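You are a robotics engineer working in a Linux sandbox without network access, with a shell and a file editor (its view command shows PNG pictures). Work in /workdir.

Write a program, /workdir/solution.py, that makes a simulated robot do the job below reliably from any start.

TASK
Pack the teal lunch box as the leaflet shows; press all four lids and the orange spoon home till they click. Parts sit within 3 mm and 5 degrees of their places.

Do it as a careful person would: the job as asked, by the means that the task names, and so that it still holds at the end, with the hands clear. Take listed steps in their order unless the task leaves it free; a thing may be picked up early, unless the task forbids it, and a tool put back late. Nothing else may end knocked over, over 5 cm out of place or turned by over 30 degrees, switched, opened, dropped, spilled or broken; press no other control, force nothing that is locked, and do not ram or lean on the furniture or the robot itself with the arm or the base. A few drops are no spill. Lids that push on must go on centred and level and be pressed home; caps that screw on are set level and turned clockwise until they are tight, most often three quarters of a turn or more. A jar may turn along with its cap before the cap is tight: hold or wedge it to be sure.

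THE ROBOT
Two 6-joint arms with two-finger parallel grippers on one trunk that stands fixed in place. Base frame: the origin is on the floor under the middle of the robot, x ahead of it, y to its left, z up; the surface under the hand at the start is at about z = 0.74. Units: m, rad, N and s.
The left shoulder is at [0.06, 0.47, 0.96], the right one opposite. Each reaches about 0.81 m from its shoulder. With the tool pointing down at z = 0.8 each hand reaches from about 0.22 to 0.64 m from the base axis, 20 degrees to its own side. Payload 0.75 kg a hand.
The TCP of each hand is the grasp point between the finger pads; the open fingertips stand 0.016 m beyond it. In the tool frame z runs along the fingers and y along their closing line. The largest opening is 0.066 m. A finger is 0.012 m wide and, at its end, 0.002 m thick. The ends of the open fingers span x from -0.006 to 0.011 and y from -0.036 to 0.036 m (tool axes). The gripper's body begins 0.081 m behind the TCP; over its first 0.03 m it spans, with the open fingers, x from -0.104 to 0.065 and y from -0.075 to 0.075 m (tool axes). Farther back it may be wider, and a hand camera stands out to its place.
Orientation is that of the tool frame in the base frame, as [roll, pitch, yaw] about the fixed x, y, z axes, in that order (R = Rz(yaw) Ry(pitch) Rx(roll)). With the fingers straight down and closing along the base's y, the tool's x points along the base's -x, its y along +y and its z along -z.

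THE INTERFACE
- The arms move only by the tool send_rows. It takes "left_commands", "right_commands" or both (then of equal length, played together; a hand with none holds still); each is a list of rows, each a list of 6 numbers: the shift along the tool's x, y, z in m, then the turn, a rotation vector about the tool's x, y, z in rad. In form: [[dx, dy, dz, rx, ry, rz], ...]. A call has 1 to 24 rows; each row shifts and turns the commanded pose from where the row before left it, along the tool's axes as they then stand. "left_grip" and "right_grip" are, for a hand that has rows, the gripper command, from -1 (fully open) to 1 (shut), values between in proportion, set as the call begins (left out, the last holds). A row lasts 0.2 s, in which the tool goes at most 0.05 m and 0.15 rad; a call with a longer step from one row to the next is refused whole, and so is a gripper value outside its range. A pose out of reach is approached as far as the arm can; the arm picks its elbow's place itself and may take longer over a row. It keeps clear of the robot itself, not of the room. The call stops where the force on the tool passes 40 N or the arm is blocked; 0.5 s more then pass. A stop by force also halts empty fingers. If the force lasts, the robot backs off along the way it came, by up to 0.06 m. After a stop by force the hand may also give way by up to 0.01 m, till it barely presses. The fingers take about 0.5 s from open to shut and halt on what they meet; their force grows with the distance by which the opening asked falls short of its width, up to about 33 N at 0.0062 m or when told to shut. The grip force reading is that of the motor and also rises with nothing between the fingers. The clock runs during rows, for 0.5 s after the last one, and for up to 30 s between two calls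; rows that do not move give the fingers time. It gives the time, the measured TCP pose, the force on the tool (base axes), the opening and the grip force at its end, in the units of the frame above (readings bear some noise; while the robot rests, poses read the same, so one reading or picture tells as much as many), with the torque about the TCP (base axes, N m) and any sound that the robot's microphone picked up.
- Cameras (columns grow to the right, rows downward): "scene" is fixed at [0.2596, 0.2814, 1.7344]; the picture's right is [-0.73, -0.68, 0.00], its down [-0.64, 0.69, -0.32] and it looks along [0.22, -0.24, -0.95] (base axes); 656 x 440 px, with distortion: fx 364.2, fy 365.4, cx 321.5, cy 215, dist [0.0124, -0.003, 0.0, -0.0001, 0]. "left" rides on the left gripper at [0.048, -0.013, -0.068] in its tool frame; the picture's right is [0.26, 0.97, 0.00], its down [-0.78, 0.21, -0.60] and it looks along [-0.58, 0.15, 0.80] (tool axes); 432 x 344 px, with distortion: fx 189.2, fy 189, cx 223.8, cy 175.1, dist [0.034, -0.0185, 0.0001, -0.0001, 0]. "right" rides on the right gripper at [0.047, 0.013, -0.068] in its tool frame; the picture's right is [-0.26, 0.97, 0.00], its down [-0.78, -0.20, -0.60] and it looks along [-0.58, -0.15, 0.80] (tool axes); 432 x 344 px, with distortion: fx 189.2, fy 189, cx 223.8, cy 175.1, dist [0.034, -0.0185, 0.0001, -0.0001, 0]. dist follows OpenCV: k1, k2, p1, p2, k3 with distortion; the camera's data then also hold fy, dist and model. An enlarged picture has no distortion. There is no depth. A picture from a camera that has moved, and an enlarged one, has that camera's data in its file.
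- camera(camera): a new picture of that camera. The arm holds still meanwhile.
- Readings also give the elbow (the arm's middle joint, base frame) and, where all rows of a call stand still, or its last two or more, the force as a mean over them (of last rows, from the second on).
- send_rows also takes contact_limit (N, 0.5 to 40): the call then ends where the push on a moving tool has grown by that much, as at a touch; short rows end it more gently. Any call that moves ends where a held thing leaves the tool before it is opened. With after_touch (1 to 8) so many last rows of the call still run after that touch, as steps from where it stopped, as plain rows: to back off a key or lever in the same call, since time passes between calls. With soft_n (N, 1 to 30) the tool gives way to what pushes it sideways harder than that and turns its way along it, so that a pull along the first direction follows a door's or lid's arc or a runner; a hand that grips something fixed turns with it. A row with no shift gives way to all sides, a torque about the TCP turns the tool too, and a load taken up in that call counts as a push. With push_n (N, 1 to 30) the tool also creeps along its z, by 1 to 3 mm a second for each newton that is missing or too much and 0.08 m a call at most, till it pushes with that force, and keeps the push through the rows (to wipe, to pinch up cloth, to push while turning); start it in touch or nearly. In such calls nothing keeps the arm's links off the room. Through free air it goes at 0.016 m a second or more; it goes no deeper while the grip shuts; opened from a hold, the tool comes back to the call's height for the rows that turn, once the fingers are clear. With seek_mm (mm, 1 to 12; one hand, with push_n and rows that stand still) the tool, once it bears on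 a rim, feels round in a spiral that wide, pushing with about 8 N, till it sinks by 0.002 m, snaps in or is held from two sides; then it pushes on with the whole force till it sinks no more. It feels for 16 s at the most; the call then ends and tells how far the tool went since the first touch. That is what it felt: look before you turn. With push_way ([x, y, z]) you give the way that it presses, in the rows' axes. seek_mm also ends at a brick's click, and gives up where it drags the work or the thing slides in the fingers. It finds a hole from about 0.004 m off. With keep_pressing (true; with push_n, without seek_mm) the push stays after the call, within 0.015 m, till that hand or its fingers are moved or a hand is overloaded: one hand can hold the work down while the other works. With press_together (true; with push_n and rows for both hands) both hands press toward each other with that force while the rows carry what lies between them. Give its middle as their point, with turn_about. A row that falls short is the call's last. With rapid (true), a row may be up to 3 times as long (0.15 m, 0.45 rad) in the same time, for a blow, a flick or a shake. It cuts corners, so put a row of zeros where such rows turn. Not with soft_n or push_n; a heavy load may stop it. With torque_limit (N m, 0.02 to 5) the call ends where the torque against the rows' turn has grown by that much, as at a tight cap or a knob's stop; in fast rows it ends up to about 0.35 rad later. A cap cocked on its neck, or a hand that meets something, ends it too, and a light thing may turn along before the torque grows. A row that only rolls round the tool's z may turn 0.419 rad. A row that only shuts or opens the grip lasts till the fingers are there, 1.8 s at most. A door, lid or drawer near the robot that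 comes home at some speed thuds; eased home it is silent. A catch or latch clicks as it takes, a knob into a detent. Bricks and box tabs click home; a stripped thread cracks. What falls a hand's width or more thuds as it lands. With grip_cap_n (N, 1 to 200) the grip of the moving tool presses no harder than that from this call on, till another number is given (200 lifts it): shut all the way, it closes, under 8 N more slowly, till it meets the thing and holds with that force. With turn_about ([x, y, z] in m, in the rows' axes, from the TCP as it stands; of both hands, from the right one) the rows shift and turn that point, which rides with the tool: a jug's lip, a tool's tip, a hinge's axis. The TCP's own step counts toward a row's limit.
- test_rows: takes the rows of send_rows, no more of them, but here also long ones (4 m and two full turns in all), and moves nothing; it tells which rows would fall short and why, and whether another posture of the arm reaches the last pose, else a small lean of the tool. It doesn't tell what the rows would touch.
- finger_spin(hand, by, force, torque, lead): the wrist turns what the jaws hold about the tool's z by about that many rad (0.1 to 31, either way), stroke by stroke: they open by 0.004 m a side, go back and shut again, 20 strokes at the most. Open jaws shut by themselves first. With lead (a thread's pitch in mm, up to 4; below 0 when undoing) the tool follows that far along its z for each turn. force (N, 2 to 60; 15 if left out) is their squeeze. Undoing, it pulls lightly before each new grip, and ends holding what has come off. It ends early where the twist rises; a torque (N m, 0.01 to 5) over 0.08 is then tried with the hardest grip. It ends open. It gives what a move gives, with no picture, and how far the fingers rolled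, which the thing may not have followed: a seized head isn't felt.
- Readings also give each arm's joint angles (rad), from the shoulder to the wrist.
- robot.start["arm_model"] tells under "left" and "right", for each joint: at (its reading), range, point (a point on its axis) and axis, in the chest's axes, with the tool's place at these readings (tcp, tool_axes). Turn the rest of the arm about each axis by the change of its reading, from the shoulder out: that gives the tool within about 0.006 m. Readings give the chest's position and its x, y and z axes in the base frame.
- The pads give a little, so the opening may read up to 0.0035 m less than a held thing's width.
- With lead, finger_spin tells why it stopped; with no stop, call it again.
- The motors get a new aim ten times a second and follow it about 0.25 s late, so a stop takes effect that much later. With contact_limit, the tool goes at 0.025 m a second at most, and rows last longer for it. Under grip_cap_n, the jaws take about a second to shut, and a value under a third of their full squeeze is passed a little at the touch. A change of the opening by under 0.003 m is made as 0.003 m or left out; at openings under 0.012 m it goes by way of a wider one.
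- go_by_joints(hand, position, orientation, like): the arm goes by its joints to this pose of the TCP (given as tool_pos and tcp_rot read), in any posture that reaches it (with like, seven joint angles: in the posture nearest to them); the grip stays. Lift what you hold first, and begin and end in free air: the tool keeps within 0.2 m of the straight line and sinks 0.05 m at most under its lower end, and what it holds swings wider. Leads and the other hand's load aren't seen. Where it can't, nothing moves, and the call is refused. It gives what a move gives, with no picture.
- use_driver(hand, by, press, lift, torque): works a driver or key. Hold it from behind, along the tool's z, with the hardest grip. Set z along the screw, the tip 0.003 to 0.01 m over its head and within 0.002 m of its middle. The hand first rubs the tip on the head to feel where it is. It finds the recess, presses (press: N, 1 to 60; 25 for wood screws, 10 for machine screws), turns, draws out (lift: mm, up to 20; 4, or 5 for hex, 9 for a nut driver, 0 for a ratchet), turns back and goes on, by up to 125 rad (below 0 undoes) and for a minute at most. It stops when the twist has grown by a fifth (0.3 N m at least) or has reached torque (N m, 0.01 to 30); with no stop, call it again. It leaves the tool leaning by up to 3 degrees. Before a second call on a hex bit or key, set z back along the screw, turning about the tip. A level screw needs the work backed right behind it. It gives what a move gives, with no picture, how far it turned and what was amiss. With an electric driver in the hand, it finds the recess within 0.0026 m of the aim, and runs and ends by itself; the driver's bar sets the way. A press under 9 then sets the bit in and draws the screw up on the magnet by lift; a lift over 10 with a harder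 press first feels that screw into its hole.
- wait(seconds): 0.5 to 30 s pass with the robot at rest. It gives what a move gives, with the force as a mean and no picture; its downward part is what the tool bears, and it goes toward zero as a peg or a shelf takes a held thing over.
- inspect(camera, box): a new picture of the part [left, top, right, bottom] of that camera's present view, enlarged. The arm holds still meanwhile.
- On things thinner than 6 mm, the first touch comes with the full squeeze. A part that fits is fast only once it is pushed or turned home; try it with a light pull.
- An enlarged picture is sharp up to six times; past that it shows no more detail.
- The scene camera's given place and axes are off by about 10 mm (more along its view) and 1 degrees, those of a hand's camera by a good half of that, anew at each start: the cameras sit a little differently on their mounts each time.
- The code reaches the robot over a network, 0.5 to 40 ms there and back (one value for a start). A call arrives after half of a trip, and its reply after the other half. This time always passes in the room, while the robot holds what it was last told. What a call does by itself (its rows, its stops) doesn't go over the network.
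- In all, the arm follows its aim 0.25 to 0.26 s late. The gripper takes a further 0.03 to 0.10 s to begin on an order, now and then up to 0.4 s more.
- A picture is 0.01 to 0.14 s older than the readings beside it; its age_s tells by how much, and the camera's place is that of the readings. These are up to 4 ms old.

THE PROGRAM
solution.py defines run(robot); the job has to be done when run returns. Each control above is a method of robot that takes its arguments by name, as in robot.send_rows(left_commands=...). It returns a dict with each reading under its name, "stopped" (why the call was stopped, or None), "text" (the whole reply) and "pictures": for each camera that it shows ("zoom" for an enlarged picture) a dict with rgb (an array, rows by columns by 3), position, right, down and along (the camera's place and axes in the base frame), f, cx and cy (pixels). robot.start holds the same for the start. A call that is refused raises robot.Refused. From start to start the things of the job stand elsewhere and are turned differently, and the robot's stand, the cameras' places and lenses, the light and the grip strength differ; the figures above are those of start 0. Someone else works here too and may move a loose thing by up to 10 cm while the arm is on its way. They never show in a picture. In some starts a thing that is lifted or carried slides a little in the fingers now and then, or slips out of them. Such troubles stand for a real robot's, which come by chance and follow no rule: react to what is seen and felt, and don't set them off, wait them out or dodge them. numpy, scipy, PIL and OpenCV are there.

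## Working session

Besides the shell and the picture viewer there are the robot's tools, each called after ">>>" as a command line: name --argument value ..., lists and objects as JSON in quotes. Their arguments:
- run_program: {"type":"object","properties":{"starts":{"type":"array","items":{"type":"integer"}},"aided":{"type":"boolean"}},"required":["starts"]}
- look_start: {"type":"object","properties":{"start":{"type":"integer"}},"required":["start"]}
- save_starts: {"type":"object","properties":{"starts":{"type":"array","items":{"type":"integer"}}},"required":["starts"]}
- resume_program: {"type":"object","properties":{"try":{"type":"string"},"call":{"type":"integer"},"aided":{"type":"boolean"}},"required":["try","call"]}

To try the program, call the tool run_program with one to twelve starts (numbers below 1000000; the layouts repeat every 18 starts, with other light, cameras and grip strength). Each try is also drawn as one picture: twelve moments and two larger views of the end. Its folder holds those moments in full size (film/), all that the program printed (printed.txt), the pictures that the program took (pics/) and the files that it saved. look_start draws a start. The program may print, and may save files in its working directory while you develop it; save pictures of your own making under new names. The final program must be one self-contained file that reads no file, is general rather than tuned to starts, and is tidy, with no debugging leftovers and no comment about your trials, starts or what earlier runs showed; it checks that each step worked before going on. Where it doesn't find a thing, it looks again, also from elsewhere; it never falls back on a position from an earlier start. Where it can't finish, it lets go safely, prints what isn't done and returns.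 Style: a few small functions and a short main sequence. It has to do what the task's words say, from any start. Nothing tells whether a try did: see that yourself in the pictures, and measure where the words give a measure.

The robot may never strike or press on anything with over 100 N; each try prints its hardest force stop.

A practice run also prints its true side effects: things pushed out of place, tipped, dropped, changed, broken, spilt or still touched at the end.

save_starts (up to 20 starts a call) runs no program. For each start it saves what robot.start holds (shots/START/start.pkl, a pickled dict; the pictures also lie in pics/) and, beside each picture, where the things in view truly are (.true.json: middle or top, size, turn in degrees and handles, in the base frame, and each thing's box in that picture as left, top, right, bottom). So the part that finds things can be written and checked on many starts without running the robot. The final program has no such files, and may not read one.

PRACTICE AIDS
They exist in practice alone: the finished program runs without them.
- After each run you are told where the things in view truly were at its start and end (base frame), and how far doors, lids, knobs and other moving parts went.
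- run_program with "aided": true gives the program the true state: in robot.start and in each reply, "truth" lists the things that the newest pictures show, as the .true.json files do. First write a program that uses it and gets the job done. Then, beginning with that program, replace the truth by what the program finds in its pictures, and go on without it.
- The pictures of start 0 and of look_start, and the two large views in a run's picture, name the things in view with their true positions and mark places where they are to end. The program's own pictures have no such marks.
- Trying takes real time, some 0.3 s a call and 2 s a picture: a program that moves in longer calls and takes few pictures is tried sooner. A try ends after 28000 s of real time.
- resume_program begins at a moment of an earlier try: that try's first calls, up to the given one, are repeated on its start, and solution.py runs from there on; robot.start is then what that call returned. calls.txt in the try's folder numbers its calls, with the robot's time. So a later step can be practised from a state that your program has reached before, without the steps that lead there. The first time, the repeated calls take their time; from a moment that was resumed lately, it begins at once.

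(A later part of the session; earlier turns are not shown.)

>>> run_program --starts '[106,111,119,21,40,34,37,20,23,28,31,18]' --aided true

```text
start 106: the program ran to its end; ended at 1940 s after 1040 calls; force stops 0; side effects: none; picture: runs/028_start106/film.png
truly, at the start (base frame, m): teal lunch box middle [0.475, 0.145, 0.769], turned -90.0 degrees; long divider middle [0.522, -0.129, 0.767], turned -91.0 degrees; short divider middle [0.58, -0.07, 0.767], turned -91.0 degrees; short divider middle [0.577, -0.19, 0.767], turned -91.0 degrees; green guacamole pot middle [0.594, 0.323, 0.764], turned 1.0 degrees; red salsa pot middle [0.591, 0.475, 0.764], turned 1.0 degrees; yellow queso pot middle [0.592, 0.399, 0.764], turned 1.0 degrees; foil burrito middle [0.422, 0.441, 0.762], turned -89.0 degrees; foil burrito middle [0.347, 0.44, 0.762], turned -89.0 degrees; blue ice pack middle [0.339, 0.327, 0.766], turned 1.0 degrees; mandarin middle [0.426, 0.328, 0.762], turned 1.0 degrees; green pot lid middle [0.508, 0.398, 0.749], turned 1.0 degrees; red pot lid middle [0.51, 0.322, 0.749], turned 1.0 degrees; yellow pot lid middle [0.507, 0.474, 0.749], turned 1.0 degrees; lunch box lid middle [0.359, -0.125, 0.757], turned -91.0 degrees; orange spoon middle [0.478, -0.128, 0.749], turned -91.0 degrees
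truly, at the end (base frame, m): teal lunch box middle [0.363, 0.133, 0.769], turned -90.0 degrees; long divider middle [0.374, 0.133, 0.767], turned -90.0 degrees; green guacamole pot middle [0.408, 0.202, 0.764], turned 52.0 degrees; red salsa pot middle [0.409, 0.132, 0.764], turned -13.0 degrees; yellow queso pot middle [0.409, 0.062, 0.764], turned -20.0 degrees; foil burrito middle [0.353, 0.185, 0.762], turned -90.0 degrees; foil burrito middle [0.308, 0.185, 0.762], turned -90.0 degrees; blue ice pack middle [0.329, 0.11, 0.766], turned 1.0 degrees; mandarin middle [0.33, 0.057, 0.762], turned -71.0 degrees; green pot lid middle [0.408, 0.202, 0.782], turned -12.0 degrees; red pot lid middle [0.409, 0.132, 0.783], turned 45.0 degrees; yellow pot lid middle [0.409, 0.062, 0.783], turned 21.0 degrees; lunch box lid middle [0.363, 0.133, 0.806], turned -90.0 degrees; orange spoon middle [0.313, 0.112, 0.807], turned -90.0 degrees; grey drying tray middle [0.442, -0.127, 0.749], turned -92.0 degrees; bamboo tray middle [0.463, 0.397, 0.745], turned -89.0 degrees

start 111: the program ran to its end; ended at 1553 s after 851 calls; force stops 0; side effects: none; picture: runs/028_start111/film.png
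truly, at the start (base frame, m): teal lunch box middle [0.532, 0.136, 0.769], turned -93.0 degrees; long divider middle [0.57, -0.142, 0.767], turned -87.0 degrees; short divider middle [0.624, -0.079, 0.767], turned -87.0 degrees; short divider middle [0.63, -0.199, 0.767], turned -87.0 degrees; green guacamole pot middle [0.624, 0.324, 0.764], turned -1.0 degrees; red salsa pot middle [0.626, 0.475, 0.764], turned -1.0 degrees; yellow queso pot middle [0.625, 0.4, 0.764], turned -1.0 degrees; foil burrito middle [0.455, 0.447, 0.762], turned -91.0 degrees; foil burrito middle [0.38, 0.448, 0.762], turned -91.0 degrees; blue ice pack middle [0.36, 0.32, 0.766], turned -150.0 degrees; mandarin middle [0.456, 0.334, 0.762], turned -1.0 degrees; green pot lid middle [0.541, 0.401, 0.749], turned -1.0 degrees; red pot lid middle [0.54, 0.325, 0.749], turned -1.0 degrees; yellow pot lid middle [0.542, 0.477, 0.749], turned -1.0 degrees; lunch box lid middle [0.408, -0.15, 0.757], turned -87.0 degrees; orange spoon middle [0.526, -0.144, 0.749], turned -87.0 degrees
truly, at the end (base frame, m): teal lunch box middle [0.385, 0.108, 0.769], turned -87.0 degrees; long divider middle [0.396, 0.109, 0.767], turned -87.0 degrees; short divider middle [0.355, 0.069, 0.767], turned -177.0 degrees; short divider middle [0.353, 0.101, 0.767], turned -177.0 degrees; green guacamole pot middle [0.426, 0.181, 0.764], turned 33.0 degrees; red salsa pot middle [0.43, 0.112, 0.764], turned -8.0 degrees; yellow queso pot middle [0.433, 0.041, 0.764], turned -16.0 degrees; foil burrito middle [0.371, 0.161, 0.762], turned -87.0 degrees; foil burrito middle [0.33, 0.159, 0.762], turned -87.0 degrees; blue ice pack middle [0.354, 0.085, 0.766], turned -178.0 degrees; mandarin middle [0.356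, 0.032, 0.762], turned -83.0 degrees; green pot lid middle [0.426, 0.181, 0.783], turned -22.0 degrees; red pot lid middle [0.43, 0.112, 0.782], turned 21.0 degrees; yellow pot lid middle [0.433, 0.041, 0.782], turned 22.0 degrees; lunch box lid middle [0.385, 0.108, 0.806], turned -87.0 degrees; orange spoon middle [0.336, 0.086, 0.807], turned -87.0 degrees

start 119: the program ran to its end; ended at 1514 s after 815 calls; force stops 0; side effects: none; picture: runs/028_start119/film.png
truly, at the start (base frame, m): teal lunch box middle [0.475, 0.015, 0.769], turned -3.0 degrees; long divider middle [0.504, -0.286, 0.767], turned -92.0 degrees; short divider middle [0.562, -0.228, 0.767], turned -92.0 degrees; short divider middle [0.558, -0.348, 0.767], turned -92.0 degrees; green guacamole pot middle [0.57, 0.184, 0.764], turned 0.0 degrees; red salsa pot middle [0.569, 0.345, 0.764], turned 122.0 degrees; yellow queso pot middle [0.57, 0.26, 0.764], turned 0.0 degrees; foil burrito middle [0.4, 0.305, 0.762], turned -90.0 degrees; foil burrito middle [0.325, 0.305, 0.762], turned -90.0 degrees; blue ice pack middle [0.315, 0.192, 0.766], turned 0.0 degrees; mandarin middle [0.402, 0.192, 0.762], turned 0.0 degrees; green pot lid middle [0.486, 0.26, 0.749], turned 0.0 degrees; red pot lid middle [0.486, 0.184, 0.749], turned 0.0 degrees; yellow pot lid middle [0.486, 0.336, 0.749], turned 0.0 degrees; lunch box lid middle [0.341, -0.28, 0.757], turned -92.0 degrees; orange spoon middle [0.459, -0.285, 0.749], turned -92.0 degrees
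truly, at the end (base frame, m): teal lunch box middle [0.354, 0.046, 0.769], turned 3.0 degrees; green guacamole pot middle [0.282, 0.087, 0.764], turned -74.0 degrees; red salsa pot middle [0.35, 0.091, 0.764], turned 56.0 degrees; yellow queso pot middle [0.42, 0.095, 0.764], turned -40.0 degrees; foil burrito middle [0.3, 0.032, 0.762], turned 3.0 degrees; foil burrito middle [0.303, -0.01, 0.762], turned 3.0 degrees; blue ice pack middle [0.376, 0.014, 0.766], turned -87.0 degrees; mandarin middle [0.429, 0.016, 0.762], turned 4.0 degrees; green pot lid middle [0.282, 0.087, 0.782], turned -59.0 degrees; red pot lid middle [0.35, 0.091, 0.782], turned -38.0 degrees; yellow pot lid middle [0.42, 0.095, 0.782], turned 4.0 degrees; lunch box lid middle [0.354, 0.046, 0.806], turned 2.0 degrees; orange spoon middle [0.376, -0.003, 0.807], turned 2.0 degrees; bamboo tray middle [0.441, 0.26, 0.745], turned -90.0 degrees; grey drying tray middle [0.425, -0.283, 0.749], turned -92.0 degrees

start 21: the program ran to its end; ended at 1517 s after 829 calls; force stops 0; side effects: none; picture: runs/028_start21/film.png
truly, at the start (base frame, m): teal lunch box middle [0.532, 0.136, 0.769], turned -93.0 degrees; long divider middle [0.57, -0.142, 0.767], turned -87.0 degrees; short divider middle [0.624, -0.079, 0.767], turned -87.0 degrees; short divider middle [0.63, -0.199, 0.767], turned -87.0 degrees; green guacamole pot middle [0.624, 0.324, 0.764], turned -1.0 degrees; red salsa pot middle [0.626, 0.475, 0.764], turned -1.0 degrees; yellow queso pot middle [0.625, 0.4, 0.764], turned -1.0 degrees; foil burrito middle [0.455, 0.447, 0.762], turned -91.0 degrees; foil burrito middle [0.38, 0.448, 0.762], turned -91.0 degrees; blue ice pack middle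 [0.36, 0.32, 0.766], turned -150.0 degrees; mandarin middle [0.456, 0.334, 0.762], turned -1.0 degrees; green pot lid middle [0.541, 0.401, 0.749], turned -1.0 degrees; red pot lid middle [0.54, 0.325, 0.749], turned -1.0 degrees; yellow pot lid middle [0.542, 0.477, 0.749], turned -1.0 degrees; lunch box lid middle [0.408, -0.15, 0.757], turned -87.0 degrees; orange spoon middle [0.526, -0.144, 0.749], turned -87.0 degrees
truly, at the end (base frame, m): teal lunch box middle [0.393, 0.112, 0.769], turned -79.0 degrees; green guacamole pot middle [0.424, 0.189, 0.764], turned 42.0 degrees; red salsa pot middle [0.437, 0.12, 0.764], turned -6.0 degrees; yellow queso pot middle [0.451, 0.053, 0.764], turned -5.0 degrees; foil burrito middle [0.372, 0.161, 0.762], turned -79.0 degrees; foil burrito middle [0.329, 0.153, 0.762], turned -78.0 degrees; blue ice pack middle [0.367, 0.084, 0.766], turned -169.0 degrees; mandarin middle [0.376, 0.033, 0.762], turned -77.0 degrees; green pot lid middle [0.424, 0.189, 0.782], turned 10.0 degrees; red pot lid middle [0.437, 0.12, 0.782], turned 40.0 degrees; yellow pot lid middle [0.451, 0.053, 0.782], turned 31.0 degrees; lunch box lid middle [0.393, 0.112, 0.806], turned -79.0 degrees; orange spoon middle [0.348, 0.082, 0.807], turned -78.0 degrees; grey drying tray middle [0.468, -0.153, 0.749], turned -87.0 degrees; bamboo tray middle [0.495, 0.401, 0.745], turned -91.0 degrees

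start 40: the program ran to its end; ended at 933 s after 444 calls; force stops 0; side effects: none; picture: runs/028_start40/film.png
truly, at the start (base frame, m): teal lunch box middle [0.501, 0.148, 0.769], turned -34.0 degrees; long divider middle [0.498, -0.137, 0.767], turned -89.0 degrees; short divider middle [0.553, -0.076, 0.767], turned -89.0 degrees; short divider middle [0.556, -0.196, 0.767], turned -89.0 degrees; green guacamole pot middle [0.587, 0.34, 0.764], turned -4.0 degrees; red salsa pot middle [0.588, 0.488, 0.764], turned 21.0 degrees; yellow queso pot middle [0.57, 0.41, 0.764], turned 0.0 degrees; foil burrito middle [0.4, 0.455, 0.762], turned -90.0 degrees; foil burrito middle [0.325, 0.455, 0.762], turned -90.0 degrees; blue ice pack middle [0.315, 0.342, 0.766], turned 0.0 degrees; mandarin middle [0.402, 0.342, 0.762], turned 0.0 degrees; green pot lid middle [0.486, 0.41, 0.749], turned 0.0 degrees; red pot lid middle [0.486, 0.334, 0.749], turned 0.0 degrees; yellow pot lid middle [0.486, 0.486, 0.749], turned 0.0 degrees; lunch box lid middle [0.335, -0.141, 0.757], turned -89.0 degrees; orange spoon middle [0.454, -0.139, 0.749], turned -89.0 degrees
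truly, at the end (base frame, m): teal lunch box middle [0.448, 0.249, 0.769], turned -50.0 degrees; long divider middle [0.456, 0.255, 0.767], turned -50.0 degrees; short divider middle [0.638, -0.123, 0.767], turned -128.0 degrees; short divider middle [0.554, -0.196, 0.753], turned -129.0 degrees; green guacamole pot middle [0.603, 0.425, 0.764], turned -6.0 degrees; red salsa pot middle [0.608, 0.574, 0.764], turned 20.0 degrees; yellow queso pot middle [0.587, 0.496, 0.764], turned -2.0 degrees; foil burrito middle [0.418, 0.546, 0.762], turned -91.0 degrees; foil burrito middle [0.343, 0.548, 0.762], turned -91.0 degrees; blue ice pack middle [0.331, 0.435, 0.766], turned -1.0 degrees; mandarin middle [0.418, 0.433, 0.762], turned -1.0 degrees; green pot lid middle [0.504, 0.498, 0.749], turned -2.0 degrees; red pot lid middle [0.501, 0.422, 0.749], turned -2.0 degrees; yellow pot lid middle [0.506, 0.575, 0.749], turned -2.0 degrees; lunch box lid middle [0.429, -0.037, 0.757], turned -128.0 degrees; orange spoon middle [0.522, -0.11, 0.749], turned -128.0 degrees

start 34: the program ran to its end; ended at 1030 s after 495 calls; force stops 0; side effects: none; picture: runs/028_start34/film.png
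truly, at the start (base frame, m): teal lunch box middle [0.475, 0.145, 0.769], turned -90.0 degrees; long divider middle [0.522, -0.129, 0.767], turned -91.0 degrees; short divider middle [0.58, -0.07, 0.767], turned -91.0 degrees; short divider middle [0.577, -0.19, 0.767], turned -91.0 degrees; green guacamole pot middle [0.594, 0.323, 0.764], turned 1.0 degrees; red salsa pot middle [0.591, 0.475, 0.764], turned 1.0 degrees; yellow queso pot middle [0.592, 0.399, 0.764], turned 1.0 degrees; foil burrito middle [0.422, 0.441, 0.762], turned -89.0 degrees; foil burrito middle [0.347, 0.44, 0.762], turned -89.0 degrees; blue ice pack middle [0.339, 0.327, 0.766], turned 1.0 degrees; mandarin middle [0.426, 0.328, 0.762], turned 1.0 degrees; green pot lid middle [0.508, 0.398, 0.749], turned 1.0 degrees; red pot lid middle [0.51, 0.322, 0.749], turned 1.0 degrees; yellow pot lid middle [0.507, 0.474, 0.749], turned 1.0 degrees; lunch box lid middle [0.359, -0.125, 0.757], turned -91.0 degrees; orange spoon middle [0.478, -0.128, 0.749], turned -91.0 degrees
truly, at the end (base frame, m): teal lunch box middle [0.33, 0.081, 0.774], turned -46.0 degrees; long divider middle [0.338, 0.089, 0.772], turned -46.0 degrees; short divider middle [0.333, 0.032, 0.774], turned -136.0 degrees; short divider middle [0.311, 0.054, 0.773], turned -136.0 degrees; green guacamole pot middle [0.594, 0.323, 0.764], turned 1.0 degrees; red salsa pot middle [0.591, 0.475, 0.764], turned 1.0 degrees; yellow queso pot middle [0.592, 0.399, 0.764], turned 1.0 degrees; foil burrito middle [0.421, 0.441, 0.762], turned -89.0 degrees; foil burrito middle [0.346, 0.44, 0.762], turned -89.0 degrees; blue ice pack middle [0.339, 0.327, 0.766], turned 1.0 degrees; mandarin middle [0.426, 0.328,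 0.762], turned 1.0 degrees; green pot lid middle [0.508, 0.398, 0.749], turned 1.0 degrees; red pot lid middle [0.51, 0.322, 0.749], turned 1.0 degrees; yellow pot lid middle [0.507, 0.474, 0.749], turned 1.0 degrees; lunch box lid middle [0.353, -0.176, 0.757], turned -82.0 degrees; orange spoon middle [0.47, -0.161, 0.749], turned -82.0 degrees

start 37: the program ran to its end; ended at 1337 s after 772 calls; force stops 0; side effects: none; picture: runs/028_start37/film.png
truly, at the start (base frame, m): teal lunch box middle [0.48, -0.001, 0.769], turned -92.0 degrees; long divider middle [0.503, -0.289, 0.767], turned -87.0 degrees; short divider middle [0.556, -0.225, 0.767], turned -87.0 degrees; short divider middle [0.564, -0.345, 0.767], turned -87.0 degrees; green guacamole pot middle [0.577, 0.184, 0.764], turned 0.0 degrees; red salsa pot middle [0.564, 0.325, 0.764], turned 89.0 degrees; yellow queso pot middle [0.577, 0.26, 0.764], turned 0.0 degrees; foil burrito middle [0.407, 0.304, 0.762], turned -90.0 degrees; foil burrito middle [0.332, 0.303, 0.762], turned -90.0 degrees; blue ice pack middle [0.322, 0.19, 0.766], turned 0.0 degrees; mandarin middle [0.409, 0.191, 0.762], turned 0.0 degrees; green pot lid middle [0.493, 0.259, 0.749], turned 0.0 degrees; red pot lid middle [0.493, 0.183, 0.749], turned 0.0 degrees; yellow pot lid middle [0.492, 0.335, 0.749], turned 0.0 degrees; lunch box lid middle [0.34, -0.298, 0.757], turned -87.0 degrees; orange spoon middle [0.459, -0.292, 0.749], turned -87.0 degrees
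truly, at the end (base frame, m): teal lunch box middle [0.339, 0.014, 0.769], turned -94.0 degrees; long divider middle [0.349, 0.013, 0.767], turned -95.0 degrees; green guacamole pot middle [0.389, 0.079, 0.764], turned 43.0 degrees; red salsa pot middle [0.383, 0.011, 0.764], turned 83.0 degrees; yellow queso pot middle [0.378, -0.059, 0.764], turned -1.0 degrees; foil burrito middle [0.332, 0.066, 0.762], turned -94.0 degrees; foil burrito middle [0.288, 0.07, 0.762], turned -95.0 degrees; blue ice pack middle [0.305, -0.006, 0.766], turned -4.0 degrees; mandarin middle [0.301, -0.058, 0.762], turned -76.0 degrees; green pot lid middle [0.389, 0.079, 0.782], turned -14.0 degrees; red pot lid middle [0.383, 0.011, 0.782], turned 15.0 degrees; yellow pot lid middle [0.378, -0.059, 0.782], turned -72.0 degrees; lunch box lid middle [0.339, 0.014, 0.806], turned -94.0 degrees; orange spoon middle [0.287, -0.003, 0.807], turned -95.0 degrees; bamboo tray middle [0.447, 0.259, 0.745], turned -90.0 degrees; grey drying tray middle [0.426, -0.293, 0.749], turned -87.0 degrees

start 20: the program ran to its end; ended at 1294 s after 743 calls; force stops 0; side effects: none; picture: runs/028_start20/film.png
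truly, at the start (base frame, m): teal lunch box middle [0.473, 0.042, 0.769], turned -84.0 degrees; long divider middle [0.509, -0.248, 0.767], turned -93.0 degrees; short divider middle [0.569, -0.191, 0.767], turned -93.0 degrees; short divider middle [0.563, -0.311, 0.767], turned -93.0 degrees; green guacamole pot middle [0.57, 0.234, 0.764], turned 0.0 degrees; red salsa pot middle [0.57, 0.386, 0.764], turned 0.0 degrees; yellow queso pot middle [0.57, 0.31, 0.764], turned 0.0 degrees; foil burrito middle [0.4, 0.355, 0.762], turned -90.0 degrees; foil burrito middle [0.325, 0.355, 0.762], turned -90.0 degrees; blue ice pack middle [0.315, 0.242, 0.766], turned 0.0 degrees; mandarin middle [0.402, 0.242, 0.762], turned 0.0 degrees; green pot lid middle [0.486, 0.31, 0.749], turned 0.0 degrees; red pot lid middle [0.486, 0.234, 0.749], turned 0.0 degrees; yellow pot lid middle [0.486, 0.386, 0.749], turned 0.0 degrees; lunch box lid middle [0.346, -0.24, 0.757], turned -93.0 degrees; orange spoon middle [0.472, -0.203, 0.749], turned -98.0 degrees
truly, at the end (base frame, m): teal lunch box middle [0.33, 0.018, 0.769], turned -89.0 degrees; long divider middle [0.341, 0.018, 0.767], turned -89.0 degrees; green guacamole pot middle [0.374, 0.089, 0.764], turned 44.0 degrees; red salsa pot middle [0.376, 0.018, 0.764], turned -14.0 degrees; yellow queso pot middle [0.377, -0.05, 0.764], turned -27.0 degrees; foil burrito middle [0.318, 0.07, 0.762], turned -88.0 degrees; foil burrito middle [0.274, 0.069, 0.762], turned -88.0 degrees; blue ice pack middle [0.298, -0.005, 0.766], turned 2.0 degrees; mandarin middle [0.299, -0.058, 0.762], turned -85.0 degrees; green pot lid middle [0.374, 0.089, 0.782], turned -7.0 degrees; red pot lid middle [0.376, 0.018, 0.782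], turned 34.0 degrees; yellow pot lid middle [0.377, -0.05, 0.782], turned -75.0 degrees; lunch box lid middle [0.33, 0.018, 0.806], turned -88.0 degrees; orange spoon middle [0.281, -0.004, 0.807], turned -88.0 degrees; grey drying tray middle [0.433, -0.244, 0.749], turned -93.0 degrees; bamboo tray middle [0.44, 0.31, 0.745], turned -90.0 degrees

start 23: the program ran to its end; ended at 1611 s after 889 calls; force stops 0; side effects: none; picture: runs/028_start23/film.png
truly, at the start (base frame, m): teal lunch box middle [0.522, 0.01, 0.769], turned -91.0 degrees; long divider middle [0.56, -0.289, 0.767], turned -86.0 degrees; short divider middle [0.613, -0.225, 0.767], turned -86.0 degrees; short divider middle [0.62, -0.345, 0.767], turned -86.0 degrees; green guacamole pot middle [0.62, 0.184, 0.764], turned 0.0 degrees; red salsa pot middle [0.62, 0.336, 0.764], turned 0.0 degrees; yellow queso pot middle [0.62, 0.26, 0.764], turned 0.0 degrees; foil burrito middle [0.45, 0.305, 0.762], turned -90.0 degrees; foil burrito middle [0.388, 0.301, 0.762], turned -74.0 degrees; blue ice pack middle [0.384, 0.194, 0.766], turned 118.0 degrees; mandarin middle [0.452, 0.192, 0.762], turned 0.0 degrees; green pot lid middle [0.536, 0.26, 0.749], turned 0.0 degrees; red pot lid middle [0.536, 0.184, 0.749], turned 0.0 degrees; yellow pot lid middle [0.536, 0.336, 0.749], turned 0.0 degrees; lunch box lid middle [0.397, -0.299, 0.757], turned -86.0 degrees; orange spoon middle [0.516, -0.292, 0.749], turned -86.0 degrees
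truly, at the end (base frame, m): teal lunch box middle [0.374, 0.015, 0.769], turned -90.0 degrees; long divider middle [0.385, 0.014, 0.767], turned -90.0 degrees; short divider middle [0.342, -0.024, 0.767], turned 180.0 degrees; green guacamole pot middle [0.419, 0.084, 0.764], turned 44.0 degrees; red salsa pot middle [0.42, 0.015, 0.764], turned 3.0 degrees; yellow queso pot middle [0.42, -0.054, 0.764], turned 0.0 degrees; foil burrito middle [0.363, 0.067, 0.762], turned -89.0 degrees; foil burrito middle [0.32, 0.068, 0.762], turned -90.0 degrees; blue ice pack middle [0.343, -0.008, 0.766], turned -180.0 degrees; mandarin middle [0.341, -0.059, 0.762], turned -74.0 degrees; green pot lid middle [0.419, 0.084, 0.782], turned -8.0 degrees; red pot lid middle [0.42, 0.015, 0.782], turned 18.0 degrees; yellow pot lid middle [0.42, -0.054, 0.782], turned 31.0 degrees; lunch box lid middle [0.374, 0.015, 0.806], turned -90.0 degrees; orange spoon middle [0.324, -0.006, 0.807], turned -89.0 degrees; bamboo tray middle [0.49, 0.26, 0.745], turned -90.0 degrees

start 28: the program ran to its end; ended at 1506 s after 819 calls; force stops 0; side effects: none; picture: runs/028_start28/film.png
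truly, at the start (base frame, m): teal lunch box middle [0.506, -0.013, 0.769], turned 177.0 degrees; long divider middle [0.507, -0.282, 0.767], turned -94.0 degrees; short divider middle [0.568, -0.226, 0.767], turned -94.0 degrees; short divider middle [0.56, -0.345, 0.767], turned -94.0 degrees; green guacamole pot middle [0.57, 0.175, 0.764], turned 4.0 degrees; red salsa pot middle [0.558, 0.327, 0.764], turned 4.0 degrees; yellow queso pot middle [0.564, 0.251, 0.764], turned 4.0 degrees; foil burrito middle [0.391, 0.283, 0.762], turned -86.0 degrees; foil burrito middle [0.316, 0.277, 0.762], turned -86.0 degrees; blue ice pack middle [0.303, 0.173, 0.766], turned -43.0 degrees; mandarin middle [0.402, 0.17, 0.762], turned 4.0 degrees; green pot lid middle [0.48, 0.245, 0.749], turned 4.0 degrees; red pot lid middle [0.486, 0.169, 0.749], turned 4.0 degrees; yellow pot lid middle [0.474, 0.32, 0.749], turned 4.0 degrees; lunch box lid middle [0.345, -0.272, 0.757], turned -94.0 degrees; orange spoon middle [0.463, -0.28, 0.749], turned -94.0 degrees
truly, at the end (base frame, m): teal lunch box middle [0.375, 0.0, 0.769], turned -174.0 degrees; long divider middle [0.377, -0.01, 0.767], turned -174.0 degrees; short divider middle [0.334, 0.029, 0.767], turned -84.0 degrees; green guacamole pot middle [0.451, -0.037, 0.764], turned -36.0 degrees; red salsa pot middle [0.381, -0.043, 0.764], turned -21.0 degrees; yellow queso pot middle [0.312, -0.052, 0.764], turned -73.0 degrees; foil burrito middle [0.429, 0.017, 0.762], turned 6.0 degrees; foil burrito middle [0.423, 0.06, 0.762], turned 6.0 degrees; blue ice pack middle [0.349, 0.029, 0.766], turned -84.0 degrees; mandarin middle [0.296, 0.024, 0.762], turned 25.0 degrees; green pot lid middle [0.451,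 -0.037, 0.782], turned 30.0 degrees; red pot lid middle [0.381, -0.043, 0.782], turned 13.0 degrees; yellow pot lid middle [0.312, -0.052, 0.782], turned -6.0 degrees; lunch box lid middle [0.375, 0.0, 0.806], turned -174.0 degrees; orange spoon middle [0.35, 0.048, 0.807], turned -174.0 degrees; grey drying tray middle [0.429, -0.278, 0.749], turned -93.0 degrees

start 31: the program ran to its end; ended at 1250 s after 728 calls; force stops 0; side effects: none; picture: runs/028_start31/film.png
truly, at the start (base frame, m): teal lunch box middle [0.534, 0.087, 0.769], turned -87.0 degrees; long divider middle [0.562, -0.19, 0.767], turned -86.0 degrees; short divider middle [0.615, -0.126, 0.767], turned -86.0 degrees; short divider middle [0.623, -0.246, 0.767], turned -86.0 degrees; green guacamole pot middle [0.636, 0.271, 0.764], turned -2.0 degrees; red salsa pot middle [0.642, 0.422, 0.764], turned -2.0 degrees; yellow queso pot middle [0.639, 0.346, 0.764], turned -2.0 degrees; foil burrito middle [0.471, 0.399, 0.762], turned -92.0 degrees; foil burrito middle [0.396, 0.402, 0.762], turned -92.0 degrees; blue ice pack middle [0.388, 0.309, 0.766], turned -154.0 degrees; mandarin middle [0.469, 0.286, 0.762], turned -2.0 degrees; green pot lid middle [0.555, 0.35, 0.749], turned -2.0 degrees; red pot lid middle [0.552, 0.274, 0.749], turned -2.0 degrees; yellow pot lid middle [0.559, 0.426, 0.749], turned -2.0 degrees; lunch box lid middle [0.4, -0.2, 0.757], turned -86.0 degrees; orange spoon middle [0.518, -0.193, 0.749], turned -86.0 degrees
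truly, at the end (base frame, m): teal lunch box middle [0.39, 0.06, 0.769], turned -85.0 degrees; green guacamole pot middle [0.429, 0.133, 0.764], turned 31.0 degrees; red salsa pot middle [0.436, 0.064, 0.764], turned -24.0 degrees; yellow queso pot middle [0.441, -0.006, 0.764], turned 6.0 degrees; foil burrito middle [0.376, 0.11, 0.762], turned -86.0 degrees; foil burrito middle [0.331, 0.108, 0.762], turned -85.0 degrees; blue ice pack middle [0.359, 0.034, 0.766], turned -176.0 degrees; mandarin middle [0.364, -0.017, 0.762], turned -74.0 degrees; green pot lid middle [0.429, 0.133, 0.782], turned -8.0 degrees; red pot lid middle [0.436, 0.064, 0.782], turned 33.0 degrees; yellow pot lid middle [0.441, -0.006, 0.782], turned -72.0 degrees; lunch box lid middle [0.39, 0.06, 0.806], turned -85.0 degrees; orange spoon middle [0.342, 0.035, 0.807], turned -85.0 degrees; grey drying tray middle [0.483, -0.195, 0.749], turned -86.0 degrees; bamboo tray middle [0.509, 0.352, 0.745], turned -92.0 degrees

start 18: the program ran to its end; ended at 834 s after 454 calls; force stops 0; side effects: none; picture: runs/028_start18/film.png
truly, at the start (base frame, m): teal lunch box middle [0.475, -0.005, 0.769], turned -90.0 degrees; long divider middle [0.525, -0.283, 0.767], turned -85.0 degrees; short divider middle [0.577, -0.218, 0.767], turned -85.0 degrees; short divider middle [0.586, -0.338, 0.767], turned -85.0 degrees; green guacamole pot middle [0.59, 0.177, 0.764], turned 2.0 degrees; red salsa pot middle [0.558, 0.326, 0.764], turned 115.0 degrees; yellow queso pot middle [0.587, 0.253, 0.764], turned 2.0 degrees; foil burrito middle [0.415, 0.291, 0.762], turned -88.0 degrees; foil burrito middle [0.34, 0.288, 0.762], turned -88.0 degrees; blue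 ice pack middle [0.319, 0.178, 0.766], turned 125.0 degrees; mandarin middle [0.421, 0.178, 0.762], turned 2.0 degrees; green pot lid middle [0.503, 0.25, 0.749], turned 2.0 degrees; red pot lid middle [0.506, 0.174, 0.749], turned 2.0 degrees; yellow pot lid middle [0.478, 0.329, 0.749], turned -84.0 degrees; lunch box lid middle [0.362, -0.295, 0.757], turned -85.0 degrees; orange spoon middle [0.481, -0.286, 0.749], turned -85.0 degrees
truly, at the end (base frame, m): teal lunch box middle [0.358, 0.008, 0.769], turned -90.0 degrees; long divider middle [0.368, 0.007, 0.767], turned -90.0 degrees; short divider middle [0.326, -0.031, 0.767], turned 180.0 degrees; short divider middle [0.325, 0.002, 0.767], turned -180.0 degrees; green guacamole pot middle [0.403, 0.077, 0.764], turned 47.0 degrees; red salsa pot middle [0.402, 0.009, 0.764], turned 116.0 degrees; yellow queso pot middle [0.587, 0.253, 0.764], turned 2.0 degrees; foil burrito middle [0.414, 0.291, 0.762], turned -88.0 degrees; foil burrito middle [0.34, 0.288, 0.762], turned -88.0 degrees; blue ice pack middle [0.319, 0.178, 0.766], turned 125.0 degrees; mandarin middle [0.421, 0.178, 0.762], turned 2.0 degrees; green pot lid middle [0.503, 0.25, 0.749], turned 2.0 degrees; red pot lid middle [0.506, 0.174, 0.749], turned 2.0 degrees; yellow pot lid middle [0.478, 0.329, 0.749], turned -84.0 degrees; lunch box lid middle [0.366, -0.295, 0.757], turned -85.0 degrees; orange spoon middle [0.484, -0.286, 0.749], turned -85.0 degrees
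```

```bash
cd /workdir; ./judge 028; ./tr 028 1300
```

```text
028_start106 ok  burr(1.2,-0.7)=1.4 burr(1.2,0.8)=1.4 pack(1.0,-1.5)=1.8 mand(0.8,-0.5)=0.9
028_start111 ok  burr(-0.6,2.0)=2.1 burr(-0.5,-0.4)=0.6 pack(-0.7,0.3)=0.7 mand(-0.8,-0.4)=0.9
028_start119 ok  burr(-0.7,1.0)=1.2 burr(-1.5,-0.4)=1.5 pack(-1.7,-0.6)=1.8 mand(-1.9,-1.4)=2.3
028_start18 BAD yellow queso pot0 [-328.   67.] z0 yaw0 t0; green pot lid0 [-185.  -17.] z-33 yaw0 t0; red pot lid0 [-179.  -14.] z-33 yaw0 t0; yellow pot lid0 [-404.  -42.] z-33 yaw0 t0; foil burrito0 [-242.8   -5.7] z0 yaw2 t0; foil burrito1 [-228.7   74.7] z0 yaw1 t0; blue ice pack0 [-205.  -123.5] z0 yaw-55 t0; mandarin0 [-258.2  -21.5] z0 yaw0 t0; lunch box lid0 [ 290. -113.] z-49 yaw5 t0; orange spoon0 [260.5  56. ] z-58 yaw5 t0  pot(-328.0,67.0)=334.8 lid(-185.0,-17.0)=185.8 lid(-179.0,-14.0)=179.5 lid(-404.0,-42.0)=406.2 burr(-242.8,-5.7)=242.9 burr(-228.7,74.7)=240.6 pack(-205.0,-123.5)=239.3 mand(-258.2,-21.5)=259.1 lid(290.0,-113.0)=311.2 spoo(260.5,56.0)=266.5
028_start20 ok  burr(1.2,-0.8)=1.5 burr(1.0,-0.3)=1.0 pack(0.4,0.1)=0.5 mand(0.2,0.2)=0.3
028_start21 ok  burr(0.7,-0.7)=1.0 burr(1.1,-0.5)=1.2 pack(0.5,1.6)=1.7 mand(-0.9,0.7)=1.2
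028_start23 ok  burr(0.2,0.3)=0.4 burr(1.2,-0.2)=1.2 pack(1.0,1.5)=1.8 mand(-1.2,-0.5)=1.3
028_start28 ok  pot(-1.5,-1.6)=2.2 lid(-1.5,-1.6)=2.2 burr(-0.8,-0.4)=0.9 burr(-2.3,-0.5)=2.3 pack(0.8,0.9)=1.3 mand(0.9,0.4)=0.9
028_start31 ok  burr(0.2,-0.3)=0.4 burr(2.2,1.2)=2.5 pack(1.2,-0.6)=1.4 mand(-0.8,-0.1)=0.8
028_start34 BAD long divider0 [-0.2  0.8] z5 yaw0 t2; short divider0 [0.2 0.1] z6 yaw0 t2; short divider1 [-0.7  0.6] z7 yaw0 t2; green guacamole pot0 [-108.   74.] z0 yaw0 t0; red salsa pot0 [-330.   71.] z0 yaw0 t0; yellow queso pot0 [-324.   72.] z0 yaw0 t0; green pot lid0 [-183.  -12.] z-33 yaw0 t0; red pot lid0 [-177.  -10.] z-33 yaw0 t0; yellow pot lid0 [-399.  -13.] z-33 yaw0 t0; foil burrito0 [-242.8    1.3] z0 yaw1 t0; foil burrito1 [-228.2  114.4] z0 yaw-10 t0; blue ice pack0 [-204.  -103.5] z0 yaw1 t0; mandarin0 [-258.2  -16.5] z0 yaw0 t0; lunch box lid0 [ 270. -116.] z-49 yaw-1 t0; orange spoon0 [252.5  53. ] z-58 yaw-1 t0  pot(-108.0,74.0)=130.9 pot(-330.0,71.0)=337.6 pot(-324.0,72.0)=331.9 lid(-183.0,-12.0)=183.4 lid(-177.0,-10.0)=177.3 lid(-399.0,-13.0)=399.2 burr(-242.8,1.3)=242.8 burr(-228.2,114.4)=255.3 pack(-204.0,-103.5)=228.8 mand(-258.2,-16.5)=258.7 lid(270.0,-116.0)=293.9 spoo(252.5,53.0)=258.0
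028_start37 ok  burr(0.9,-0.5)=1.0 burr(1.8,0.2)=1.8 pack(0.3,-0.0)=0.3 mand(-0.7,-0.4)=0.8
028_start40 BAD short divider0 [-4.   3.9] z91 yaw1 t1; short divider1 [ 130.4 -124.1] z0 yaw35 t0; green guacamole pot0 [ 33.9 162.3] z0 yaw0 t0; red salsa pot0 [-118.   285.5] z0 yaw0 t0; yellow queso pot0 [-159.3  210.8] z0 yaw0 t0; green pot lid0 [-88.9 163.8] z-33 yaw0 t0; red pot lid0 [-116.4  100.8] z-33 yaw0 t0; yellow pot lid0 [-271.4  226.8] z-33 yaw0 t0; foil burrito1 [-202.2  208.8] z0 yaw-56 t2; blue ice pack0 [-284.7   89.3] z0 yaw-56 t0; mandarin0 [-265.8  138. ] z0 yaw0 t0; lunch box lid0 [  24.  -332.4] z-49 yaw-55 t0; orange spoon0 [ 101.  -214.2] z-58 yaw-55 t0  divi(-4.0,3.9)=5.6 divi(130.4,-124.1)=180.0 pot(33.9,162.3)=165.8 pot(-118.0,285.5)=308.9 pot(-159.3,210.8)=264.2 lid(-88.9,163.8)=186.4 lid(-116.4,100.8)=154.0 lid(-271.4,226.8)=353.7 [foil burrito: unseen] burr(-202.2,208.8)=290.7 pack(-284.7,89.3)=298.4 mand(-265.8,138.0)=299.4 lid(24.0,-332.4)=333.3 spoo(101.0,-214.2)=236.8
== 028_start106 [1041 1940 2668] 82 long divider|did not go down on to its seat; 141 short divider|no grip reaches both the thing and its place; 409 yellow queso pot| the held thing left the tool; 1005 orange spoon|did not go down on to its seat; 1041 The lunch box is packed and closed.|; 
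== 028_start111 [852 1553 2293] 809 orange spoon|did not go down on to its seat; 852 The lunch box is packed and closed.|; 
== 028_start119 [816 1514 2207] 816 The lunch box is packed and closed.|; 
== 028_start18 [455 834 1072] 85 long divider|did not go down on to its seat; 309 yellow queso pot|is not where it was; 322 yellow queso pot|is not where it was; 335 yellow queso pot|is not where it was; 348 yellow queso pot|is not where it was; 361 yellow queso pot|is not where it was; 374 yellow queso pot|is not where it was; 387 yellow queso pot|is not where it was; 400 yellow queso pot|is not where it was; 413 yellow queso pot|is not where it was; 426 yellow queso pot|is not where it was; 439 yellow queso pot|is not where it was; 452 yellow queso pot|is not where it was; 452 Giving up|could not be packed.; 455 Not done|yellow queso pot, green pot lid, red pot lid, yellow pot lid, foil burrito, foil burri; 
== 028_start20 [744 1294 1858] 33 long divider|the fingers did not get down to the teal lunch box; 744 The lunch box is packed and closed.|; 
== 028_start21 [830 1517 2239] 357 green pot lid|did not go down on to its seat; 589 foil burrito|does not sit right; 591 foil burrito|no grip reaches both the thing and its place; 830 The lunch box is packed and closed.|; 
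== 028_start23 [890 1611 2317] 81 long divider|did not go down on to its seat; 104 long divider|did not go down on to its seat; 192 short divider|the fingers did not get down to the short divider; 800 lunch box lid|did not click; 890 The lunch box is packed and closed.|; 
== 028_start28 [820 1506 2144] 820 The lunch box is packed and closed.|; 
== 028_start31 [729 1250 1822] 729 The lunch box is packed and closed.|; 
== 028_start34 [495 1030 1477] 231 short divider|did not go down on to its seat; 239 short divider|the right arm fell short; 250 short divider|the teal lunch box is not where it was; 264 short divider|the right arm fell short; 276 short divider|the right arm fell short; 284 short divider|the right arm fell short; 316 short divider|the right arm fell short; 319 short divider| the held thing left the tool; 383 green guacamole pot|no grip reaches both the thing and its place; 393 green guacamole pot|no grip reaches both the thing and its place; 403 green guacamole pot|no grip reaches both the thing and its place; 413 green guacamole pot|no grip reaches both the thing and its place; 423 green guacamole pot|no grip reaches both the thing and its place; 433 green guacamole pot|no grip reaches both the thing and its place; 443 green guacamole pot|no grip reaches both the thing and its place; 453 green guacamole pot|no grip reaches both the thing and its place; 463 green guacamole pot|no grip reaches both the thing and its place; 473 green guacamole pot|no grip reaches both the thing and its place; 483 green guacamole pot|no grip reaches both the thing and its place; 493 green guacamole pot|no grip reaches both the thing and its place; 493 Giving up|could not be packed.; 495 Not done|green guacamole pot, red salsa pot
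== 028_start37 [773 1337 1881] 742 orange spoon|did not go down on to its seat; 773 The lunch box is packed and closed.|; 
== 028_start40 [445 932 1596] 145 short divider|did not go down on to its seat; 150 short divider|its place can't be reached as it is held; 178 short divider|did not go down on to its seat; 207 short divider|did not go down on to its seat; 213 short divider|its place can't be reached as it is held; 219 short divider|the tray is not where it was; 254 short divider|the board is not to be found; 284 short divider|the board is not to be found; 313 short divider|the board is not to be found; 342 short divider|the board is not to be found; 371 short divider|the board is not to be found; 400 short divider|the board is not to be found; 400 Giving up|could not be packed.; 445 Not done|short divider, short divider, green guacamole pot, red salsa pot, yellow queso pot, gr; 
```

```bash
cd /workdir && ./lg 028_start40 20 225 | cut -c1-175 | grep -v -E '^[0-9]+ (grip|swoop)'
```

```text
20 look r [8.5 -6.8 -1 2.1 2.4 4.6] tealunbox:.83/62
20 look r [0 -0.1 -0.1 0 0.1 0.1] tealunbox:.82/62
20 look r [0 -0.1 0.1 -0.1 0.1 0] tealunbox:.83/62
22 look r [-0.7 0.5 -0.7 0.3 0.7 -0.2] tealunbox:.86/76
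22 seek -> True cpu 4.9
23 look l [0 -0.8 -1.8 0.1 0.2 0.1] tealunbox:.91/179
24 look r [0.1 0.5 0.7 -0.2 -0.2 0] tealunbox:.83/153
24 choose_stand -> (array([486.4, 137.3]), -34, ('left', '[-35 -77.5 48] [0 0 0]', array([318.4, 113.3]), -82)) cpu 1.9
26 look r [5.8 -6.8 -0.1 0 -0.1 2.3] tealunbox:.89/177
29 look l [-2.3 -4.2 1.2 -0.7 -0.1 1.8] tealunbox:.55/61
32 look l [-1 1.3 -0.3 -0.3 -0.2 -0.5] tealunbox:.57/59
34 lower True [1.7 -1.2 0.1 -0.1 -1 -0.7]
42 find_again teal lunch box
45 look s [0.3 0.1 -2.2 0 0 -0.1]
45 look s [0.2 0.1 -3.8 0 0 0] tealunbox:.79/97
45 seek -> True cpu 4.6
45 fetch long divider
45 choose_grip -> ('[65 0 31.9] [-24 0 180]', '[-24 0 180]') cpu 0.1
48 look r [0 -1.5 7.2 2.2 -0.4 1] tealunbox:.81/23 londiv:.90/38
53 look r [0.1 -0.3 -1.9 0 0.2 0.1] tealunbox:.58/21 londiv:.90/37
55 lower True [-0.4 0.3 0 0 1 -0.2]
57 deliver long divider
57 choose_seat -> (0, np.float64(0)) cpu 0
60 look l [-5.8 -8.9 5.9 -0.4 -0.1 1] r [-0.9 1.9 -4 0.2 1.2 -0.7] tealunbox:.73/168 londiv:.87/110
60  in box [0.6 6.3 88.7 -1.3 1.5 -0.1] tilt [2] map-true [-0.5 0 -0.2]
60 choose_seat -> (0, np.float64(0)) cpu 0
68 look l [0 -0.1 0 0.1 -0.1 0] r [-0.1 -0.1 -0.5 0.1 0.1 0] tealunbox:.74/222 londiv:.83/128
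68  in box [4.9 13.7 65.4 -0.3 -2.3 -0.5] tilt [2] map-true [0.3 0.2 0.5]
76 look l [0 -0.1 0.1 0 0 0] r [0.1 0.2 -0.2 -0.1 0 0] tealunbox:.74/224 londiv:.85/127
76  in box [1.2 14.5 65 0.3 -1.9 -0.5] tilt [2] map-true [0.7 0.2 0.1]
83 look l [0 0 0 0 0 0] r [0 0 -0.1 0 -0.1 0] tealunbox:.70/223 londiv:.86/125
83  in box [1.6 12.3 66.7 0.1 -1.5 -0.4] tilt [1] map-true [0.6 0.2 -0.2]
85 lower True [1.9 -1.7 -0.3 -0.1 0.1 -0.5]
86 wriggle [1.4 -1 0.5 -0.5 0.4 -0.4]
92 lower True [0.2 -0.9 1 -0.4 0 -0.1]
94 look l [0 -0.1 0 0 0 0] r [-0.1 -0.2 0.2 0 -0.5 -0.1] tealunbox:.64/215 londiv:.94/76
94  in box [1.2 13.3 4.2 0.7 -0.5 -0.4] tilt [0] map-true [0.6 1 0.3]
101 look l [-0.2 -0.1 -0.3 0 -0.1 0] r [-0.7 -0.8 0.8 -0.2 0.4 0.5] tealunbox:.76/279 londiv:.90/97
101 END long divider [1.4 0 0] done true [0.4 10 -2] yaw 1 tilt [0] map-true [0.8 1 0.4]
101 choose_stand -> (array([325.4, 119.4]), -82, None) cpu 1.4
101 fetch short divider
101 choose_grip -> ('[0 0 33.3] [-43 0 0]', '[-43 0 0]') cpu 0.1
104 look r [5.5 -5 2 0.1 -0.7 -0.4] shodiv:.81/22 shodiv:.79/25
112 look r [0.1 0.4 -1.9 -0.1 -0.1 -0.3] tealunbox:.59/12 shodiv:.88/30 shodiv:.79/24
118 lower True [-0.4 1.4 1.1 0.1 -0.1 0]
120 deliver short divider
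120 choose_seat -> (0, np.float64(3)) cpu 0
123 look l [0.2 0.1 0.1 0 0 0] r [0.5 -1.5 -3.5 -4.4 1.8 -0.4] tealunbox:.76/205 shodiv:.88/93 shodiv:.08/35
123  in box [11.9 -39.8 87.2 -5.4 -2.2 90.2] tilt [0, 5] map-true [-0.7 -0.1 1.2]
123 choose_seat -> (0, np.float64(6.3)) cpu 0
131 look l [-0.1 0 0.1 0 0 0] r [0.5 -0.6 -0.2 -0.1 -0.4 -0.1] tealunbox:.80/173 shodiv:.84/93 shodiv:.09/28
131  in box [6.8 -29 63.5 0.8 -0.5 89.8] tilt [0, 1] map-true [-0.1 -0.1 1.6]
139 look l [-0.1 0.1 0.1 0 0 0] r [0.2 -0.1 -0.1 0 0 0] tealunbox:.78/172 shodiv:.88/93 shodiv:.17/26
139  in box [6.1 -31 60.3 0.5 0.2 89.7] tilt [0, 1] map-true [-0.4 0.2 1.4]
141 lower True [2.8 -3 -1.4 -0.8 -0.2 0]
142 wriggle [-0.7 6 8.5 0.2 -1.1 0.8]
143 lower False [-1.1 5.4 39.4 0 -1 0.7]
145 look l [-0.3 -0.1 0.1 0 0 0] r [0.1 0 0 -0.1 0 -0.2] tealunbox:.77/172 shodiv:.83/86 shodiv:.14/24
145  in box [0.8 -28 44.9 6.2 -6.2 89.9] tilt [0, 9] map-true [0.1 0.2 1.8]
145 TROUBLE short divider: the short divider did not go down on to its seat
147 deliver short divider
147 choose_seat -> (0, np.float64(0)) cpu 0
150 look l [0.2 0 -0.1 0 0 0.1] r [-0.2 1.2 0.4 0.6 0.3 0.4] tealunbox:.73/179 shodiv:.84/98 shodiv:.10/25
150  in box [6.9 -31.3 81.4 0.8 -1 90.7] tilt [0, 1] map-true [-0.9 -0.3 1.5]
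150 TROUBLE short divider: its place can't be reached as it is held
152 put_back short divider
152 deliver short divider
152 choose_seat -> (0, np.float64(0)) cpu 0
155 look l [0.1 0 -0.1 0 0 0] r [-3.5 3.3 -6 0.4 1.4 0.3] tealunbox:.68/99 shodiv:.69/70 shodiv:.58/58
155  in box [350.4 168.4 65 2.5 2.8 173.6] tilt [0, 2] map-true [6 -1.5 0.1]
155 choose_seat -> (0, np.float64(0)) cpu 0
166 look l [0.2 -0.6 0.9 0.2 0 0.1] r [-0.4 1.2 -0.6 -0.1 0.1 -0.3] tealunbox:.68/87 shodiv:.84/70 shodiv:.56/51
166  in box [353.4 170.3 25.8 0.6 -1.4 173.4] tilt [0, 1] map-true [5.2 -2.3 -1.1]
174 look l [0 0 0.5 0.1 0 0] r [0 0.1 0.1 0 0 0] tealunbox:.69/87 shodiv:.82/73 shodiv:.54/52
174  in box [352.9 168.1 27.5 0.8 -1.6 172.9] tilt [0, 1] map-true [5 -2.6 -1.4]
176 lower False [4.6 3 13.8 0.8 -0.4 -0.6]
178 look l [-0.1 0.1 0.2 0 0 0] r [0.1 -0.3 -0.1 0.1 0 0.1] tealunbox:.68/87 shodiv:.83/72 shodiv:.57/49
178  in box [350.2 172.1 15.9 1 -0.1 172.7] tilt [0, 0] map-true [5.8 -2.7 -2]
178 TROUBLE short divider: the short divider did not go down on to its seat
184 put_back short divider
184 deliver short divider
184 choose_seat -> (0, np.float64(0)) cpu 0
188 look l [0.1 -0.1 0.1 0 0.1 0] r [-0.1 0.4 0.6 -0.1 0 0.1] tealunbox:.70/100 shodiv:.67/68 shodiv:.51/67
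188  in box [353.7 168.3 72.5 0.5 0.6 173.3] tilt [0, 1] map-true [4.8 -1.6 -0.4]
188 choose_seat -> (0, np.float64(0)) cpu 0
194 look l [0 0.1 0.1 0 0 0] r [0.1 -0.4 -0.8 -0.1 -0.1 -0.2] tealunbox:.68/88 shodiv:.84/72 shodiv:.59/52
194  in box [352.3 169.2 25.4 1.2 -2.1 173] tilt [0, 2] map-true [4.5 -1.6 -1.6]
202 look l [0 0 0.1 0 0 0] r [0 0 0.1 0 0 0] tealunbox:.68/87 shodiv:.84/72 shodiv:.61/52
202  in box [352.5 167.4 27.5 1.1 -1.5 173] tilt [0, 1] map-true [4.8 -2.2 -1.4]
205 lower True [-0.8 2.7 0.4 0.2 0.5 0.3]
207 look l [0.1 -0.2 0 0 0 0] r [-0.4 0.9 0.2 -0.1 0 -0.2] tealunbox:.67/89 shodiv:.75/56 shodiv:.60/46
207  in box [347.9 165.9 3.4 -1 1.6 173.2] tilt [0, 0] map-true [2.8 -2.3 -1.5]
207 TROUBLE short divider: the short divider did not go down on to its seat
213 deliver short divider
213 TROUBLE short divider: its place can't be reached as it is held
215 put_back short divider
215 deliver short divider
215 choose_seat -> (0, np.float64(0)) cpu 0
219 look l [0 0 0 0 0 0] r [0 0 0 0 0 0]
219  in box [356.2 166.6 75.2 0.1 0.8 173.2] tilt [4, 8] map-true [-50.9 260.4 71.3]
219 TROUBLE short divider: the tray is not where it was
```

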